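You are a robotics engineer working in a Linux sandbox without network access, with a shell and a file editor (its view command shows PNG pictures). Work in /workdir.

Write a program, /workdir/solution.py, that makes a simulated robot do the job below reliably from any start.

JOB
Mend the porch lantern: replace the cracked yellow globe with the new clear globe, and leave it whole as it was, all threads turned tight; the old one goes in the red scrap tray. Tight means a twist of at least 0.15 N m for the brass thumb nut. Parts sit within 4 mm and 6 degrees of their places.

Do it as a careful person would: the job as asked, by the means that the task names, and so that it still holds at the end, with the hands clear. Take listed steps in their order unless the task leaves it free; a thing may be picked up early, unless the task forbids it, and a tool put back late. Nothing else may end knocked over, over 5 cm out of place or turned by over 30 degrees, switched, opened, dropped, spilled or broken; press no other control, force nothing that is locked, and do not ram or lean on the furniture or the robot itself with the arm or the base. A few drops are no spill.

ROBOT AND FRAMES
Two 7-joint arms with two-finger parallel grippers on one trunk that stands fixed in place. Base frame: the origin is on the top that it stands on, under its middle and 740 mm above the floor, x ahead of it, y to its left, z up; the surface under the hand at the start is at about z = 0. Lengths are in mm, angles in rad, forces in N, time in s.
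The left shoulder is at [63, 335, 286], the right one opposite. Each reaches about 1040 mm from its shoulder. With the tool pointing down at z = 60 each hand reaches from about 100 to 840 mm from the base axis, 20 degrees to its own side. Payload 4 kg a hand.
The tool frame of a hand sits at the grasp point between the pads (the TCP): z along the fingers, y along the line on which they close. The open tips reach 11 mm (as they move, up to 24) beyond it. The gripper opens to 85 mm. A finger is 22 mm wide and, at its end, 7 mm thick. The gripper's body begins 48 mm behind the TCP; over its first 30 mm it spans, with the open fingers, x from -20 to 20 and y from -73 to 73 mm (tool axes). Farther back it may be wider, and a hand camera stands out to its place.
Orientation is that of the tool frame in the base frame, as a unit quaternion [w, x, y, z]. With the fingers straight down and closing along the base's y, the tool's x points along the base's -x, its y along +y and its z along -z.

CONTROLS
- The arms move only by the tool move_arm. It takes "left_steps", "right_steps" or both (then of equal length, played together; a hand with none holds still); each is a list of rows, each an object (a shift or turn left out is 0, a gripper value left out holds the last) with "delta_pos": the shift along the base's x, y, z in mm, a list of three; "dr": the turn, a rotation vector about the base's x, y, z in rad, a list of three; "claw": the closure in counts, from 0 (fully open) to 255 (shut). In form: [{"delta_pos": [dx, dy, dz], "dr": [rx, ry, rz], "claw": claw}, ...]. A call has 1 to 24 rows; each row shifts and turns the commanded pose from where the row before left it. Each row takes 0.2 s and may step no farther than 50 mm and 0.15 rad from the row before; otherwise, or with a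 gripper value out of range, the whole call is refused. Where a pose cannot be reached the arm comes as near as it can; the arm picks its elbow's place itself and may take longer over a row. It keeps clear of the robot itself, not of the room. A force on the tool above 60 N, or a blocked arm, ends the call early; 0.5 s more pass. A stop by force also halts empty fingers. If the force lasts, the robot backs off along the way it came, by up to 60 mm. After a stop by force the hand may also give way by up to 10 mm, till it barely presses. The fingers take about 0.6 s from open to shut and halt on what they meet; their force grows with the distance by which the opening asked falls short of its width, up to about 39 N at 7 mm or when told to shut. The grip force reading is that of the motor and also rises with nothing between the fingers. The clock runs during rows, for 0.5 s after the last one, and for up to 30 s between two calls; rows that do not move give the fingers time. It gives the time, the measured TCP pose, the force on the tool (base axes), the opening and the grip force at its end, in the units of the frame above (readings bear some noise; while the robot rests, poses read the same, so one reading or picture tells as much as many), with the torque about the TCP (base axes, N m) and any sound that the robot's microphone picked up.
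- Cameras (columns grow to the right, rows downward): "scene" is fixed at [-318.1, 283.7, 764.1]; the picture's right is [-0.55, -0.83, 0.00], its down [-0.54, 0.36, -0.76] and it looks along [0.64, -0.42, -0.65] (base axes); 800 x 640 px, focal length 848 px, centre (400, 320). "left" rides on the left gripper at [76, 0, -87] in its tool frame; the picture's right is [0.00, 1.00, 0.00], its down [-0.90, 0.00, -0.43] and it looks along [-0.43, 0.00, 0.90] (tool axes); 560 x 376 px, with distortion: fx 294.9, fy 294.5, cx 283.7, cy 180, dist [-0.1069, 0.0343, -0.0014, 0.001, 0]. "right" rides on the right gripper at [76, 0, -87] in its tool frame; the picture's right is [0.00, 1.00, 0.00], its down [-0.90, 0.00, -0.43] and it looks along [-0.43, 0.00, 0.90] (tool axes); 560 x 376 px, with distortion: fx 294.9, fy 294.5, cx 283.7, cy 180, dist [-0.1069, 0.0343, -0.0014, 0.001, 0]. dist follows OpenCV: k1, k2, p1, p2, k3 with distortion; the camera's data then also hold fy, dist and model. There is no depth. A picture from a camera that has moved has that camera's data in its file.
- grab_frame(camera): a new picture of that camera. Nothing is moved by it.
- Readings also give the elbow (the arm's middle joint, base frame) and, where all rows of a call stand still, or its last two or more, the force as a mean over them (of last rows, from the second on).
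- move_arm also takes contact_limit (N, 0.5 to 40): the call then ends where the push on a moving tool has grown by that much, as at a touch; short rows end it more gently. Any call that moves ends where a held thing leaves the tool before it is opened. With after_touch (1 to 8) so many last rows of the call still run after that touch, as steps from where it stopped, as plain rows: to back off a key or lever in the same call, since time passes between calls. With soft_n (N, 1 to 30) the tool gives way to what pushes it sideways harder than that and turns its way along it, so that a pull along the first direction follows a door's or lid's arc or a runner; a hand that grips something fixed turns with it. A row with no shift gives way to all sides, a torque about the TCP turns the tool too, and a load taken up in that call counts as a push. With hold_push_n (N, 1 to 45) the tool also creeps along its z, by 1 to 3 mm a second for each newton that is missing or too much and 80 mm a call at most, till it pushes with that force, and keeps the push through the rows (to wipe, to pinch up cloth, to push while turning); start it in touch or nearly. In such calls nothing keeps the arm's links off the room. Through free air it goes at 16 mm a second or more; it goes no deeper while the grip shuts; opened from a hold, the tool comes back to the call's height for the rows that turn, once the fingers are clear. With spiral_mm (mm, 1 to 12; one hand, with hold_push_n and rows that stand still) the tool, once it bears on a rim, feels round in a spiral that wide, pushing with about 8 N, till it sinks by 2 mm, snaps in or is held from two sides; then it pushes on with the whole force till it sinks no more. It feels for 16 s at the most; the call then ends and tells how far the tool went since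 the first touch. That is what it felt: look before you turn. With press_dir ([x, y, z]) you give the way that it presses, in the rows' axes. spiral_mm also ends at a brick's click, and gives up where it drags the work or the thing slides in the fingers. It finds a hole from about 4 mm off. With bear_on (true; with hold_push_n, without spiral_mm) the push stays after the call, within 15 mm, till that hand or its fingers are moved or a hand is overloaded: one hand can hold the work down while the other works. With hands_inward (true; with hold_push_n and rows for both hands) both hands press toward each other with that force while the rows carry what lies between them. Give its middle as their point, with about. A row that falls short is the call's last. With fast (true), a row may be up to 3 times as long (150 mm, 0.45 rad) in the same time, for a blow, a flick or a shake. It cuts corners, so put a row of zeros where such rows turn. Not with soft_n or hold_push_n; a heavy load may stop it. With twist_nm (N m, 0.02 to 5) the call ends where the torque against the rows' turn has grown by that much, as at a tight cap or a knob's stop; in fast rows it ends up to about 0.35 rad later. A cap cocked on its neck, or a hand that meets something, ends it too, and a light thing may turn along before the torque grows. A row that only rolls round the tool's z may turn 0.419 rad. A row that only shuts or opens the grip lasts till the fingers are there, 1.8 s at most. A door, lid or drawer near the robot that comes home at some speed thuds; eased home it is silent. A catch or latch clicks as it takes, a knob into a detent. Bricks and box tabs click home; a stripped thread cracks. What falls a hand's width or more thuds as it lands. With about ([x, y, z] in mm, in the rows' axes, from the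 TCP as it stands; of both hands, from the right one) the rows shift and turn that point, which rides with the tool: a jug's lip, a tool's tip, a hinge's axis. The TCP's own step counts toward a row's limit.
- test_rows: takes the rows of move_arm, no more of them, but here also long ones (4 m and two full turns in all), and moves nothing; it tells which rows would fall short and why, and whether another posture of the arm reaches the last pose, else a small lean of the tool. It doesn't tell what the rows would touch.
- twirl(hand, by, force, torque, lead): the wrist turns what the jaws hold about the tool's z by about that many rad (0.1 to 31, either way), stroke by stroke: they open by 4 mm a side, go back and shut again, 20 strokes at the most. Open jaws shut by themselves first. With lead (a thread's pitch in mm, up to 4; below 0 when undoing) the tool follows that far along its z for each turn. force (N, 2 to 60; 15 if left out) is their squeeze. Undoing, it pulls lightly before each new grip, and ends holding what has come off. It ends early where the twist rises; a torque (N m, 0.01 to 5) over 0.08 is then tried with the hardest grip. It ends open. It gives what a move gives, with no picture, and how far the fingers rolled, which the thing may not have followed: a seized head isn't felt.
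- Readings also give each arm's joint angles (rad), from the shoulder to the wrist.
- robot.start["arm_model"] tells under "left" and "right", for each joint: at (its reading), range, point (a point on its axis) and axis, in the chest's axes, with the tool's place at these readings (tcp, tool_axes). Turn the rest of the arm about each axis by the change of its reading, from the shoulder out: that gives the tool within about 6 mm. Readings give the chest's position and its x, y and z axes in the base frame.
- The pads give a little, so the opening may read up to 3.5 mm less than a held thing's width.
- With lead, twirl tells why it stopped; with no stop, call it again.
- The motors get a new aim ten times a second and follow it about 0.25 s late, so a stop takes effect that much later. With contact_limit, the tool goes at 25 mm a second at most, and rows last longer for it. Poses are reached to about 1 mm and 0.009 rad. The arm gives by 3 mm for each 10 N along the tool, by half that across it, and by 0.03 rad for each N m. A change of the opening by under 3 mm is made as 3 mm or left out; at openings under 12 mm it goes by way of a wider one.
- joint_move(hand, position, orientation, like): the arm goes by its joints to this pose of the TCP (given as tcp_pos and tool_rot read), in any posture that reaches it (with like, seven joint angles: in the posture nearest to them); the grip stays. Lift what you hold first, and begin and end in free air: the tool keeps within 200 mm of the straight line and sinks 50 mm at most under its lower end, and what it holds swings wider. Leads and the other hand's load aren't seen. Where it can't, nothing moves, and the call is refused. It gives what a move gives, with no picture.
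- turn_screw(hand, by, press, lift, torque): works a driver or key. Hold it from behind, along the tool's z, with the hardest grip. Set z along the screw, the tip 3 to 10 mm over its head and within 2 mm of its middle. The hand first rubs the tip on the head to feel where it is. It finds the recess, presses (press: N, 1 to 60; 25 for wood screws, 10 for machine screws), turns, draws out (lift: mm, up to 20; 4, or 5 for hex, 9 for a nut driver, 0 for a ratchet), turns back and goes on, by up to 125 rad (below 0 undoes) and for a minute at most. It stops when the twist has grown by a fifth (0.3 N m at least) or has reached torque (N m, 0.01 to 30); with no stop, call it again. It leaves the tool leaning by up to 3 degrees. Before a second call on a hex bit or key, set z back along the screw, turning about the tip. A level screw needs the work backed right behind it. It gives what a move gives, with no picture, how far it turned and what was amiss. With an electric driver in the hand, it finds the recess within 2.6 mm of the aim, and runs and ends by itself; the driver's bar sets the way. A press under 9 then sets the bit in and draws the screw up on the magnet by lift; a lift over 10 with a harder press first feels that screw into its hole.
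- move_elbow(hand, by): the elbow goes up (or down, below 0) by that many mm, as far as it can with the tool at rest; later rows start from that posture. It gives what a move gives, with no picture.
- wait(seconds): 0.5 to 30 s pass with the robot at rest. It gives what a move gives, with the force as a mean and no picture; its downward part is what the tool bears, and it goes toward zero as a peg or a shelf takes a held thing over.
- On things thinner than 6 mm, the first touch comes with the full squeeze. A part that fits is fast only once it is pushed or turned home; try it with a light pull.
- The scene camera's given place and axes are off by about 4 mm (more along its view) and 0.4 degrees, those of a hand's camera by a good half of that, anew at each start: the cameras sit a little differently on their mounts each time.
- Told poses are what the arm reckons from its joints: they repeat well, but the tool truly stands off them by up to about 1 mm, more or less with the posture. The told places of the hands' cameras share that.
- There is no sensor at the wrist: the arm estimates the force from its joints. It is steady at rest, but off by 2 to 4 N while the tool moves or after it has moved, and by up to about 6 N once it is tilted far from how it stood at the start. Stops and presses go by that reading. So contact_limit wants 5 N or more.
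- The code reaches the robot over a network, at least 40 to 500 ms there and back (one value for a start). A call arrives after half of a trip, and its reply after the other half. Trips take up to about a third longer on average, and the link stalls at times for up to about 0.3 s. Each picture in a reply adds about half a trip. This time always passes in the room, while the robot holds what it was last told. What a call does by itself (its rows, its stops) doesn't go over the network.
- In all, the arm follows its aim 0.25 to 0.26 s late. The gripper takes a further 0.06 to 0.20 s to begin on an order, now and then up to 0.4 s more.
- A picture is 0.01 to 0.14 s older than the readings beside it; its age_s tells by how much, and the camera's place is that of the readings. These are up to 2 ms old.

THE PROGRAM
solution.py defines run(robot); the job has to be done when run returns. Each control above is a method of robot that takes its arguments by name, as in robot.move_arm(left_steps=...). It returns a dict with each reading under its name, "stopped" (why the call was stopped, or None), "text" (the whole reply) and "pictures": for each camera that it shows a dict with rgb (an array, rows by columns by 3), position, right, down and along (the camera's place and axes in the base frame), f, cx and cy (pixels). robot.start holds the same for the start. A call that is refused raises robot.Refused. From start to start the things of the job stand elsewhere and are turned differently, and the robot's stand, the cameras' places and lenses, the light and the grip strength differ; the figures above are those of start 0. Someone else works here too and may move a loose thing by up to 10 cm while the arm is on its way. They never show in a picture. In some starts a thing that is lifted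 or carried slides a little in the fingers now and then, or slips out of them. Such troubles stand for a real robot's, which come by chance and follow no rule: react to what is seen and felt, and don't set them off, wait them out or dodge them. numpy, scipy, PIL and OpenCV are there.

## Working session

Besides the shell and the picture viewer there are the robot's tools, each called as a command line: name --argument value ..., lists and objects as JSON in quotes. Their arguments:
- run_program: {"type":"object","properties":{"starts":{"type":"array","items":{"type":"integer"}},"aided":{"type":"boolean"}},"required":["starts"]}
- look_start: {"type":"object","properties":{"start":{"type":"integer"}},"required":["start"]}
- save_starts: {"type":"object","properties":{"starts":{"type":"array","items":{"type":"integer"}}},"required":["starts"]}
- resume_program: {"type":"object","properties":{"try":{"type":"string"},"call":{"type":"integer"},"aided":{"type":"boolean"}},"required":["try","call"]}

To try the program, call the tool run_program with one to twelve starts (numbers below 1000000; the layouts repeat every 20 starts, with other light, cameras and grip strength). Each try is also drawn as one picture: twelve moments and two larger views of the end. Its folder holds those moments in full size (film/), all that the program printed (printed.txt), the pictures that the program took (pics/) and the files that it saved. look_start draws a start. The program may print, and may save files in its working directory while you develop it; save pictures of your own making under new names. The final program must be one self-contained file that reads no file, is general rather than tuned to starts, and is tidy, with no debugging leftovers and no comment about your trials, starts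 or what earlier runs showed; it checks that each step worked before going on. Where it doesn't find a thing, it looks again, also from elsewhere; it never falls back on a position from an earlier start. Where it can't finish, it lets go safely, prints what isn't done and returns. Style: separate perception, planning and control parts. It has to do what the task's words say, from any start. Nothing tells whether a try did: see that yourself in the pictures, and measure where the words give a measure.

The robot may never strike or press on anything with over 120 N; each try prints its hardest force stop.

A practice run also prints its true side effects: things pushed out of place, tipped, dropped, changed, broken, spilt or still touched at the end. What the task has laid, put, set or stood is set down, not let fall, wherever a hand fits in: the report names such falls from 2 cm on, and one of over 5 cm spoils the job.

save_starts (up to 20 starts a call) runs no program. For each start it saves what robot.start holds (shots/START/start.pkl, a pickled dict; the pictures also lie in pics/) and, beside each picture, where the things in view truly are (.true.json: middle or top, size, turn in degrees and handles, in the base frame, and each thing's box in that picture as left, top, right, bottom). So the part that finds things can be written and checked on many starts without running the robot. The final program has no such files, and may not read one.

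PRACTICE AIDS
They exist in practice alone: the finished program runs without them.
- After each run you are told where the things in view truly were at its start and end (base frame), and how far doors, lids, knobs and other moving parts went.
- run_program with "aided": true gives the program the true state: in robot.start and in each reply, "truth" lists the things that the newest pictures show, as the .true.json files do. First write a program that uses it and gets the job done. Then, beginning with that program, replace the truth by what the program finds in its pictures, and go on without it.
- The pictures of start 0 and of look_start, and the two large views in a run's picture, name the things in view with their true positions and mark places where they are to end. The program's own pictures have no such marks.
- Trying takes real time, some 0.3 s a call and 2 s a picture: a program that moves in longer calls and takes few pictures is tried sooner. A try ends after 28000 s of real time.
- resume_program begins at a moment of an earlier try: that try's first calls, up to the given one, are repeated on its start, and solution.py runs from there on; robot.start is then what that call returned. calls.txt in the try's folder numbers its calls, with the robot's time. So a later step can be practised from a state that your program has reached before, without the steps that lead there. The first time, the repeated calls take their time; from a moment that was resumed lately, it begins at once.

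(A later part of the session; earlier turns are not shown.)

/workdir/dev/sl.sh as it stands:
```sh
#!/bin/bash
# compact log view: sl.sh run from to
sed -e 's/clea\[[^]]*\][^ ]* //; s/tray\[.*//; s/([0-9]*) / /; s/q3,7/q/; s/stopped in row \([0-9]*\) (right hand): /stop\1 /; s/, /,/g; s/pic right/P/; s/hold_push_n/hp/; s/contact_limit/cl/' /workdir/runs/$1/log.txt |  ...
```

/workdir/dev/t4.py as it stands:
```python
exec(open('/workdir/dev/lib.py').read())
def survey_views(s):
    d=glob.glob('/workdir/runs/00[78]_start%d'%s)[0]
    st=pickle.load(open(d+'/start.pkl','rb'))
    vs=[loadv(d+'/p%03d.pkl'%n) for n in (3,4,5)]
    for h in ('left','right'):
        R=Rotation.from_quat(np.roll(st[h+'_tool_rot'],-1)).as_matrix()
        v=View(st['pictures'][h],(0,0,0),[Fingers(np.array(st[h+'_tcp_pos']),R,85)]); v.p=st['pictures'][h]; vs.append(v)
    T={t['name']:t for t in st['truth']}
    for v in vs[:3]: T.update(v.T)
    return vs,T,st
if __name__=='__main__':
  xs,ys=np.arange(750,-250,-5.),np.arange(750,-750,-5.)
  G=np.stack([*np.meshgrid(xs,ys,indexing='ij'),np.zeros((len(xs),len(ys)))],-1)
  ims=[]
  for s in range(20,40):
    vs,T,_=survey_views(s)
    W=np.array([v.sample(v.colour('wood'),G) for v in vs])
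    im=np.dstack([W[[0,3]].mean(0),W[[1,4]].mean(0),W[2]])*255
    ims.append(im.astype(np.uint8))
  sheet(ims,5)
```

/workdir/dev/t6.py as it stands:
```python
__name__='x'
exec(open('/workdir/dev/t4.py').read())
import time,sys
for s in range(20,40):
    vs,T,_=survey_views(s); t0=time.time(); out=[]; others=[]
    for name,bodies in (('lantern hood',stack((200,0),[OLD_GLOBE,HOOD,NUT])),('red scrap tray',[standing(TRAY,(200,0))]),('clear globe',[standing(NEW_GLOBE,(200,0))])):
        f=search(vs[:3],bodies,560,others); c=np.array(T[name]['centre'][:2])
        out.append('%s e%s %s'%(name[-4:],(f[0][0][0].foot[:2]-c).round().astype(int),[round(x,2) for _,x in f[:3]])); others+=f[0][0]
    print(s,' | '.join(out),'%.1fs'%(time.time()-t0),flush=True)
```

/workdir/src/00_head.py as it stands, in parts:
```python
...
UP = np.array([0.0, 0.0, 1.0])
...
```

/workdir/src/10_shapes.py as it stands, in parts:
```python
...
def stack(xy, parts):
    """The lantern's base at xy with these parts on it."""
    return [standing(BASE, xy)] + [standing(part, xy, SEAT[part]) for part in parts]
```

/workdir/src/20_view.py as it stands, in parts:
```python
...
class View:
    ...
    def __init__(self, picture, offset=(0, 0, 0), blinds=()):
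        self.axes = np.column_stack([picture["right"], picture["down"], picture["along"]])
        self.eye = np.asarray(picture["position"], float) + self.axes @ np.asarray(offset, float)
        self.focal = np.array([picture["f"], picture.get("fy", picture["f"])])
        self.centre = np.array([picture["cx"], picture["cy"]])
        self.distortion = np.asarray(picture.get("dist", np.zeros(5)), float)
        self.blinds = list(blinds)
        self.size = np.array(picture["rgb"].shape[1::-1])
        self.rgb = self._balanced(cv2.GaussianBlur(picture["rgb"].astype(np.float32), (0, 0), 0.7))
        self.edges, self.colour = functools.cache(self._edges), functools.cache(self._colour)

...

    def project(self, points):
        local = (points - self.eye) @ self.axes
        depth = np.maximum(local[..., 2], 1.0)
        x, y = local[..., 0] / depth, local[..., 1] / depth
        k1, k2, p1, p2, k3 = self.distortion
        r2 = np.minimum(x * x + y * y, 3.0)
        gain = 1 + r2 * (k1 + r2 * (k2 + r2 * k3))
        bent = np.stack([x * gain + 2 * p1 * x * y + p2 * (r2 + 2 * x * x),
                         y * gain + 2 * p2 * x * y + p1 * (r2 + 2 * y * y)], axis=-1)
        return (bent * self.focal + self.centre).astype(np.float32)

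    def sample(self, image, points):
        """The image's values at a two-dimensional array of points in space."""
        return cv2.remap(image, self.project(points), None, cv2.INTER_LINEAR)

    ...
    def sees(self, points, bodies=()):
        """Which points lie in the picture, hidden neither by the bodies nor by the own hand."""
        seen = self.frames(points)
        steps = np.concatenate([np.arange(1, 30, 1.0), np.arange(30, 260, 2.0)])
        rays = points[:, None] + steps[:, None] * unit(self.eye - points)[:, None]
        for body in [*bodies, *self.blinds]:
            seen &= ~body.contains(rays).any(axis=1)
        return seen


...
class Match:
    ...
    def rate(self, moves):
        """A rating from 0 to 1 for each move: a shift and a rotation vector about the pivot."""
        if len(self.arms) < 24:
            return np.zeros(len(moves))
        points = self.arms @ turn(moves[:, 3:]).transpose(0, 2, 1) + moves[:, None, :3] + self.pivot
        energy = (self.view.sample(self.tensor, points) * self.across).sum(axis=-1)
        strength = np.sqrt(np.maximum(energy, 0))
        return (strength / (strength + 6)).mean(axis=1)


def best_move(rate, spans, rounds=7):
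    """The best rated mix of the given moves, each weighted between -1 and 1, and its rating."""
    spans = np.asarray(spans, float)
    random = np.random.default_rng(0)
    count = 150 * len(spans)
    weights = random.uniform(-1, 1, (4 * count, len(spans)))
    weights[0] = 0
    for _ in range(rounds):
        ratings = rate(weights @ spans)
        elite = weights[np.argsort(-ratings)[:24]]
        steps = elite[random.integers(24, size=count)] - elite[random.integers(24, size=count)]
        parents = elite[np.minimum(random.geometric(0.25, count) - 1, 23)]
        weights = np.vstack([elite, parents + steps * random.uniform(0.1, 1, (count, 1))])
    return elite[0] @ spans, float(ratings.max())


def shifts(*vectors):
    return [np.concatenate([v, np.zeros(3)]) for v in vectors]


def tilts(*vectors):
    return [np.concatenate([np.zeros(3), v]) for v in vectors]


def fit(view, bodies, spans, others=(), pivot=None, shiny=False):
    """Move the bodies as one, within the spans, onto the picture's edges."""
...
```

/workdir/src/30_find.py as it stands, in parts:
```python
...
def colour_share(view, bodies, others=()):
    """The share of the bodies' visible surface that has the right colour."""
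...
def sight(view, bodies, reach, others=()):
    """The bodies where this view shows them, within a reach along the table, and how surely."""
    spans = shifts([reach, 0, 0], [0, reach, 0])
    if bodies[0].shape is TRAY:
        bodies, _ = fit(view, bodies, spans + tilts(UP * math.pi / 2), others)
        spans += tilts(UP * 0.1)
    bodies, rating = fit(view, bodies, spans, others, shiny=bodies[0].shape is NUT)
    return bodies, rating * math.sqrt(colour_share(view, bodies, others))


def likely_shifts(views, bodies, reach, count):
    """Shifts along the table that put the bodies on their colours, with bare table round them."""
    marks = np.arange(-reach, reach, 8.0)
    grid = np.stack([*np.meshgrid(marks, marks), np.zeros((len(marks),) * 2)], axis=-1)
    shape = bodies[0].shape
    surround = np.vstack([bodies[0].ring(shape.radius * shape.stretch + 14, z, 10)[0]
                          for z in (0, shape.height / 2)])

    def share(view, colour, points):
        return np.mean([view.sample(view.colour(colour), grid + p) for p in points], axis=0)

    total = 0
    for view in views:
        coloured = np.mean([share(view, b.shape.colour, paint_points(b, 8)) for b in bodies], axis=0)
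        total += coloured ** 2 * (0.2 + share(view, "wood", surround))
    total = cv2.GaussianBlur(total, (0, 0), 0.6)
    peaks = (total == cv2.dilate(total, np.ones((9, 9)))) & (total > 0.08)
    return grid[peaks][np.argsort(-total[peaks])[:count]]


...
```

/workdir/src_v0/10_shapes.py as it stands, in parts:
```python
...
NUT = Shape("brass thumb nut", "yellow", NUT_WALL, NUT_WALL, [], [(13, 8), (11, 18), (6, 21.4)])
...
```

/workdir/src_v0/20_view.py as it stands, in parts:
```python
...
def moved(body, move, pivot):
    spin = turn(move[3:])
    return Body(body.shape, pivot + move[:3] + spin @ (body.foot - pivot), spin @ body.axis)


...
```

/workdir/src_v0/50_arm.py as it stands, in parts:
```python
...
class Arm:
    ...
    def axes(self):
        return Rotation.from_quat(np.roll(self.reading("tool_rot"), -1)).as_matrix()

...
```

View /workdir/viz/a.png

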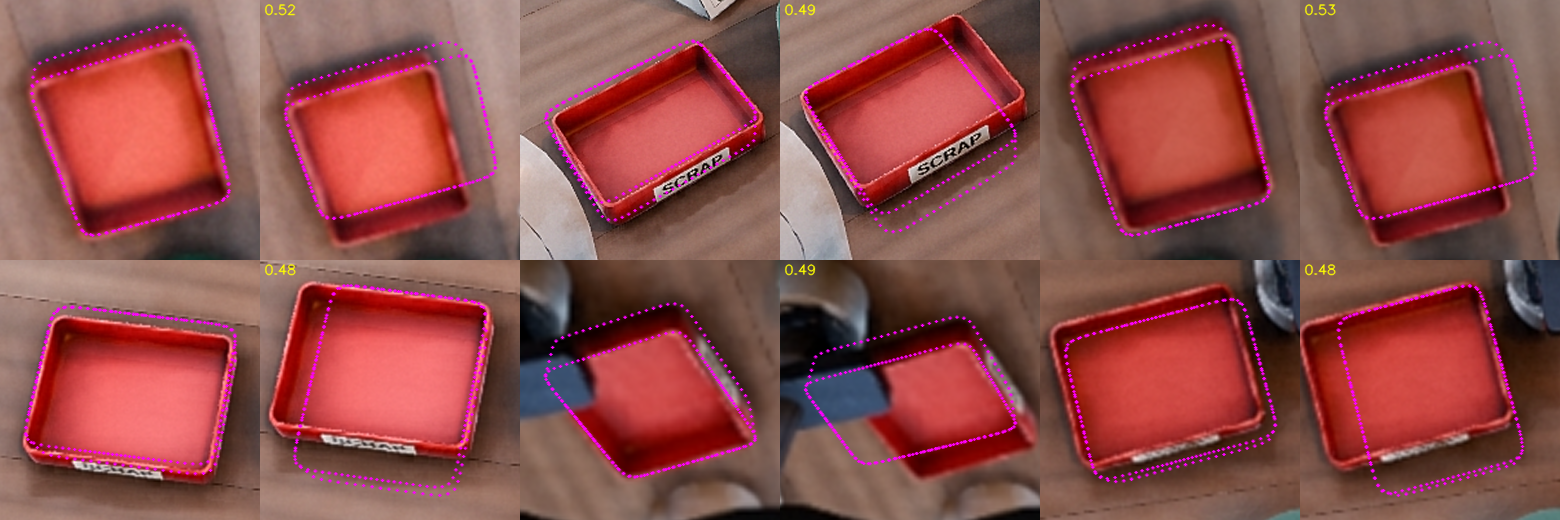

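```bash
cd /workdir; python3 - <<'E'
s=open('/workdir/src/20_view.py').read()
a=s.index('    def project(self, points)'); b=s.index('    def sample(self')
s=s[:a]+'''    def project(self, points):
        x, y, depth = (self.axes.T @ (points - self.eye).reshape(-1, 3).T).astype(np.float32)
        depth = np.maximum(depth, 1)
        x, y = x / depth, y / depth
        k1, k2, p1, p2, k3 = self.distortion
        r2 = np.minimum(x * x + y * y, 3)
        gain = 1 + r2 * (k1 + r2 * (k2 + r2 * k3)) + 2 * p1 * y + 2 * p2 * x
        column = (x * gain + p2 * r2) * self.focal[0] + self.centre[0]
        row = (y * gain + p1 * r2) * self.focal[1] + self.centre[1]
        return np.stack([column, row], axis=-1).reshape(*points.shape[:-1], 2)

'''+s[b:]
s=s.replace('''        self.focal = np.array([picture["f"], picture.get("fy", picture["f"])])
        self.centre = np.array([picture["cx"], picture["cy"]])
        self.distortion = np.asarray(picture.get("dist", np.zeros(5)), float)
''','''        self.focal = np.float32([picture["f"], picture.get("fy", picture["f"])])
        self.centre = np.float32([picture["cx"], picture["cy"]])
        self.distortion = np.float32(picture.get("dist", np.zeros(5)))
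''')
s=s.replace('''        energy = (self.view.sample(self.tensor, points) * self.across).sum(axis=-1)
''','''        energy = np.einsum("mpk,pk->mp", self.view.sample(self.tensor, points), self.across)
''')
s=s.replace('count = 150 * len(spans)','count = 90 * len(spans)').replace('(4 * count, len(spans))','(6 * count, len(spans))')
s=s.replace("    steps = np.concatenate([np.arange(1, 30, 1.0), np.arange(30, 260, 2.0)])","    steps = np.concatenate([np.arange(1, 30, 1.5), np.arange(30, 260, 2.5)])")
open('/workdir/src/20_view.py','w').write(s)
s=open('/workdir/src/30_find.py').read()
a=s.index('    spans = shifts([reach'); b=s.index('def likely_shifts')
s=s[:a]+'''    spans, guesses = shifts([reach, 0, 0], [0, reach, 0]), [bodies]
    if bodies[0].shape is TRAY:
        spans += tilts(UP * math.pi / 8)
        guesses = [[bodies[0].moved(*tilts(UP * k * math.pi / 4), bodies[0].foot)] for k in range(4)]
    fits = [fit(view, guess, spans, others, shiny=bodies[0].shape is NUT) for guess in guesses]
    bodies, rating = max(fits, key=lambda f: f[1])
    return bodies, rating * math.sqrt(colour_share(view, bodies, others))


'''+s[b:]
open('/workdir/src/30_find.py','w').write(s)
s=open('/workdir/dev/t6.py').read().replace("'red scrap tray'","'scrap'").replace("c=np.array(T[name]['centre'][:2])","c=np.array((T[name].get('centre') or T[name]['top'])[:2])")
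open('/workdir/dev/t6.py','w').write(s)
E
python3 dev/t6.py
```

```text
20 hood e[-5 -2] [0.65, 0.29, 0.26] | crap e[-9 -2] [0.7] | lobe e[-4 -2] [0.78, 0.48, 0.46] 9.5s
21 hood e[-2  9] [0.65, 0.25, 0.23] | crap e[-4  6] [0.73] | lobe e[-3 10] [0.74, 0.53, 0.47] 10.8s
22 hood e[-7  2] [0.64, 0.32, 0.27] | crap e[-8 -3] [0.73] | lobe e[-7  3] [0.77, 0.4, 0.34] 10.9s
23 hood e[-11  -9] [0.63, 0.27, 0.27] | crap e[-11  -7] [0.73] | lobe e[-5 -2] [0.74, 0.49, 0.4] 9.1s
24 hood e[8 1] [0.63, 0.25, 0.24] | crap e[ 4 -1] [0.72] | lobe e[ 7 -1] [0.76, 0.51, 0.5] 12.4s
25 hood e[-5  0] [0.67, 0.29, 0.18] | crap e[-9 -3] [0.75] | lobe e[-6 -2] [0.77, 0.44, 0.4] 12.0s
26 hood e[-5 -2] [0.64, 0.31, 0.25] | crap e[-4 -5] [0.76] | lobe e[-4  0] [0.77, 0.5, 0.44] 11.3s
27 hood e[10  2] [0.63, 0.45, 0.24] | crap e[ 9 -1] [0.75] | lobe e[10  2] [0.76, 0.5, 0.41] 10.3s
28 hood e[-3  4] [0.54, 0.22, 0.19] | crap e[-3  3] [0.76] | lobe e[-2  6] [0.76, 0.46, 0.43] 8.5s
29 hood e[-3  2] [0.66, 0.22, 0.18] | crap e[-4 -1] [0.75] | lobe e[-3  1] [0.78, 0.54, 0.38] 9.5s
30 hood e[ 2 -7] [0.65, 0.27, 0.23] | crap e[ 2 -2] [0.77] | lobe e[ 3 -2] [0.78, 0.52, 0.46] 10.2s
31 hood e[ 3 -9] [0.63, 0.25, 0.22] | crap e[  1 -11] [0.73] | lobe e[ 3 -8] [0.79, 0.43, 0.37] 9.9s
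32 hood e[10  6] [0.65, 0.3, 0.25] | crap e[ 7 10] [0.78] | lobe e[8 7] [0.79, 0.45, 0.44] 10.6s
33 hood e[9 7] [0.65, 0.24, 0.23] | crap e[9 7] [0.77] | lobe e[10  6] [0.79, 0.51, 0.5] 10.1s
34 hood e[2 1] [0.66, 0.22, 0.16] | crap e[2 2] [0.75] | lobe e[2 6] [0.66, 0.51, 0.35] 11.0s
35 hood e[0 0] [0.65, 0.33, 0.2] | crap e[-1 -3] [0.76] | lobe e[0 1] [0.77, 0.55, 0.5] 10.0s
36 hood e[ 0 -2] [0.66, 0.26, 0.21] | crap e[-3 -6] [0.73] | lobe e[ 1 -2] [0.79, 0.46, 0.45] 9.3s
37 hood e[-7 -3] [0.65, 0.24, 0.13] | crap e[-9 -4] [0.76] | lobe e[1 5] [0.65, 0.44, 0.4] 10.1s
38 hood e[ 1 -1] [0.62, 0.25, 0.21] | crap e[-4  2] [0.76] | lobe e[ 1 -2] [0.77, 0.45, 0.42] 10.5s
39 hood e[-10   3] [0.63, 0.25, 0.21] | crap e[-12   1] [0.76] | lobe e[-12   3] [0.79, 0.52, 0.49] 11.7s
```

```bash
cd /workdir; bash dev/sl.sh 006_start0 | sed -n '8,12p;26,40p' | sed -e 's/ crac.*//; s/base\[[^ ]* //' | cut -c1-130; bash dev/sl.sh 006_start2 | sed -n '66,82p' | sed -e 's/ crac.*//' | cut -c1-130
```

```text
l [290.18976576 -36.34762511  -2.93618822] 0.6386021971702576
librated [292.05792867 -36.19188188  -1.86849997   1.05031607  -2.42468462] [293. -38.]
#6 26.7s rm [291.8,-36.4,214.7] h-1.44 [ 0 -3] F [-0.5,-1.5,-0.9] Tz 0.07 op 41.7 0 q -0.0 -2.3  
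#7 27.5s rm [292.0,-36.0,198.2] h-1.44 [ 0 -3] F [0.1,-1.1,0.2] Tz -0.01 op 41.7 0 q -0.0 -2.3  
#8 28.8s rm [292.7,-36.0,197.8] h-1.44 [ 2 -1] F [3.4,0.4,-0.4] Tz -0.03 op 26.1 39 q -0.0 -2.3  
#22 P hood[292,-37,160]/-8/0 nut[293,-37,187]/41/0
#23 90.1s rm [292.0,-35.5,196.4] h-1.45 [3 0] F [-1.5,-0.8,1.2] Tz 0.05 op 36.3 0 q 1.8 -1.3  
#24 91.3s rm [292.6,-35.6,196.9] h-1.44 [3 0] F [1.4,-0.1,3.2] Tz 0.01 op 26.1 39 q 1.8 -1.3  
#25 99.9s rm [293.4,-36.1,197.1] h-2.33 [4 0] F [1.3,-1.7,9.1] Tz 0.0 op 26.1 39 q 0.1 3.1 {'hp': 10} 
#26 P hood[293,-36,161]/137/0 nut[293,-37,188]/-10/0
#27 105.7s rm [292.6,-35.8,198.3] h-1.45 [ 4 -1] F [0.1,-0.8,0.5] Tz -0.04 op 36.3 0 q 1.8 -1.3  
#28 106.9s rm [292.5,-36.9,198.2] h-1.45 [ 4 -1] F [1.5,-2.2,-1.2] Tz -0.13 op 25.5 39 q 1.8 -1.3  
#29 115.5s rm [292.7,-36.5,199.1] h-2.33 [0 4] F [0.7,-4.2,10.3] Tz 0.05 op 25.5 38 q 0.1 3.1 {'hp': 10} 
#30 P hood[292,-36,161]/0/0 nut[293,-37,189]/-60/0
#31 121.2s rm [291.3,-36.0,198.5] h-1.45 [ 6 -2] F [-1.5,0.3,-1.2] Tz -0.08 op 36.3 0 q 1.9 -1.2  
#32 122.5s rm [292.6,-36.4,198.3] h-1.45 [-1  1] F [0.9,1.0,0.0] Tz -0.08 op 25.5 39 q 1.9 -1.2  
#33 131.1s rm [292.9,-36.4,198.7] h-2.33 [2 1] F [0.9,-4.2,8.3] Tz 0.02 op 25.5 39 q 0.1 3.1 {'hp': 10} 
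#34 P hood[293,-37,161]/-64/0 nut[293,-37,190]/-112/0
#35 136.8s rm [291.9,-36.0,200.9] h-1.45 [1 1] F [-2.1,-0.8,-1.0] Tz 0.07 op 36.3 0 q 1.8 -1.3  
#36 138.0s rm [292.4,-35.8,200.8] h-1.45 [1 4] F [1.1,-2.0,-0.8] Tz 0.0 op 26.1 39 q 1.8 -1.3  
#58 P base[256,-44,91]/-116/0 hood[256,-41,161]/20/0 nut[260,-40,193]/165/0
#59 167.2s rm [258.3,-40.0,215.1] h-3.01 [0 2] F [-0.1,0.3,-2.6] Tz 0.03 op 25.6 29 q -0.0 2.3  
#60 168.1s rm [258.6,-39.4,209.6] h-3.01 [0 2] F [-0.4,-0.3,0.1] Tz 0.25 op 25.6 29 q -0.0 2.3  
#61 169.5s rm [258.6,-39.7,202.1] h-3.01 [0 2] F [-1.5,0.2,-0.4] Tz 0.15 op 25.6 29 q -0.0 2.3 {'cl': 6.0} ['stop4 TOUCH']
#62 178.1s rm [257.5,-41.1,198.6] h-2.13 [-1 -3] F [-4.7,-6.8,11.0] Tz 0.15 op 25.6 29 q 0.8 -2.8 {'hp': 12,'twist_nm': 0.4} 
#63 P base[257,-43,91]/-116/0 hood[258,-40,161]/19/0 nut[258,-39,190]/-140/0
#64 180.2s rm [257.0,-42.3,197.9] h-2.13 [0 0] F [-0.8,-0.6,-1.0] Tz 0.2 op 36.4 0 q 0.8 -2.8  
#65 185.3s rm [258.2,-40.1,199.8] h-3.01 [-4  2] F [-0.1,-1.4,1.4] Tz 0.02 op 36.4 0 q -1.6 1.3  
#66 186.3s rm [258.4,-40.6,199.7] h-3.01 [-4 -2] F [-0.8,-3.5,2.3] Tz 0.06 op 26.0 29 q -1.6 1.3  
#67 196.1s rm [258.0,-40.2,197.0] h-2.13 [3 4] F [-3.3,-2.8,9.4] Tz 0.01 op 25.6 29 q 0.1 -3.1 {'hp': 12,'twist_nm': 0.4} 
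#68 P base[256,-43,91]/-116/0 hood[258,-40,161]/61/0 nut[258,-40,189]/-87/0
#69 198.0s rm [258.0,-40.3,197.1] h-2.13 [3 4] F [-2.3,1.1,0.5] Tz 0.0 op 35.6 0 q 0.1 -3.1  
#70 203.4s rm [258.9,-39.4,198.2] h-3.01 [2 0] F [-0.7,-0.1,-1.1] Tz 0.22 op 35.6 0 q -1.8 1.2  
#71 204.5s rm [258.5,-40.2,198.5] h-3.02 [ 0 -4] F [-1.0,-2.3,-0.1] Tz 0.25 op 25.6 29 q -1.8 1.2  
#72 213.1s rm [257.8,-40.2,196.6] h-2.13 [-5  4] F [-4.5,-4.3,14.4] Tz 0.02 op 25.6 29 q 0.0 -3.1 {'hp': 12,'twist_nm': 0.4} 
#73 P base[256,-43,91]/-117/0 hood[258,-40,160]/164/0 nut[257,-41,188]/-38/0
#74 215.1s rm [257.9,-40.2,196.6] h-2.13 [-2  3] F [-1.4,0.9,1.2] Tz 0.08 op 35.6 0 q 0.1 -3.0  
```

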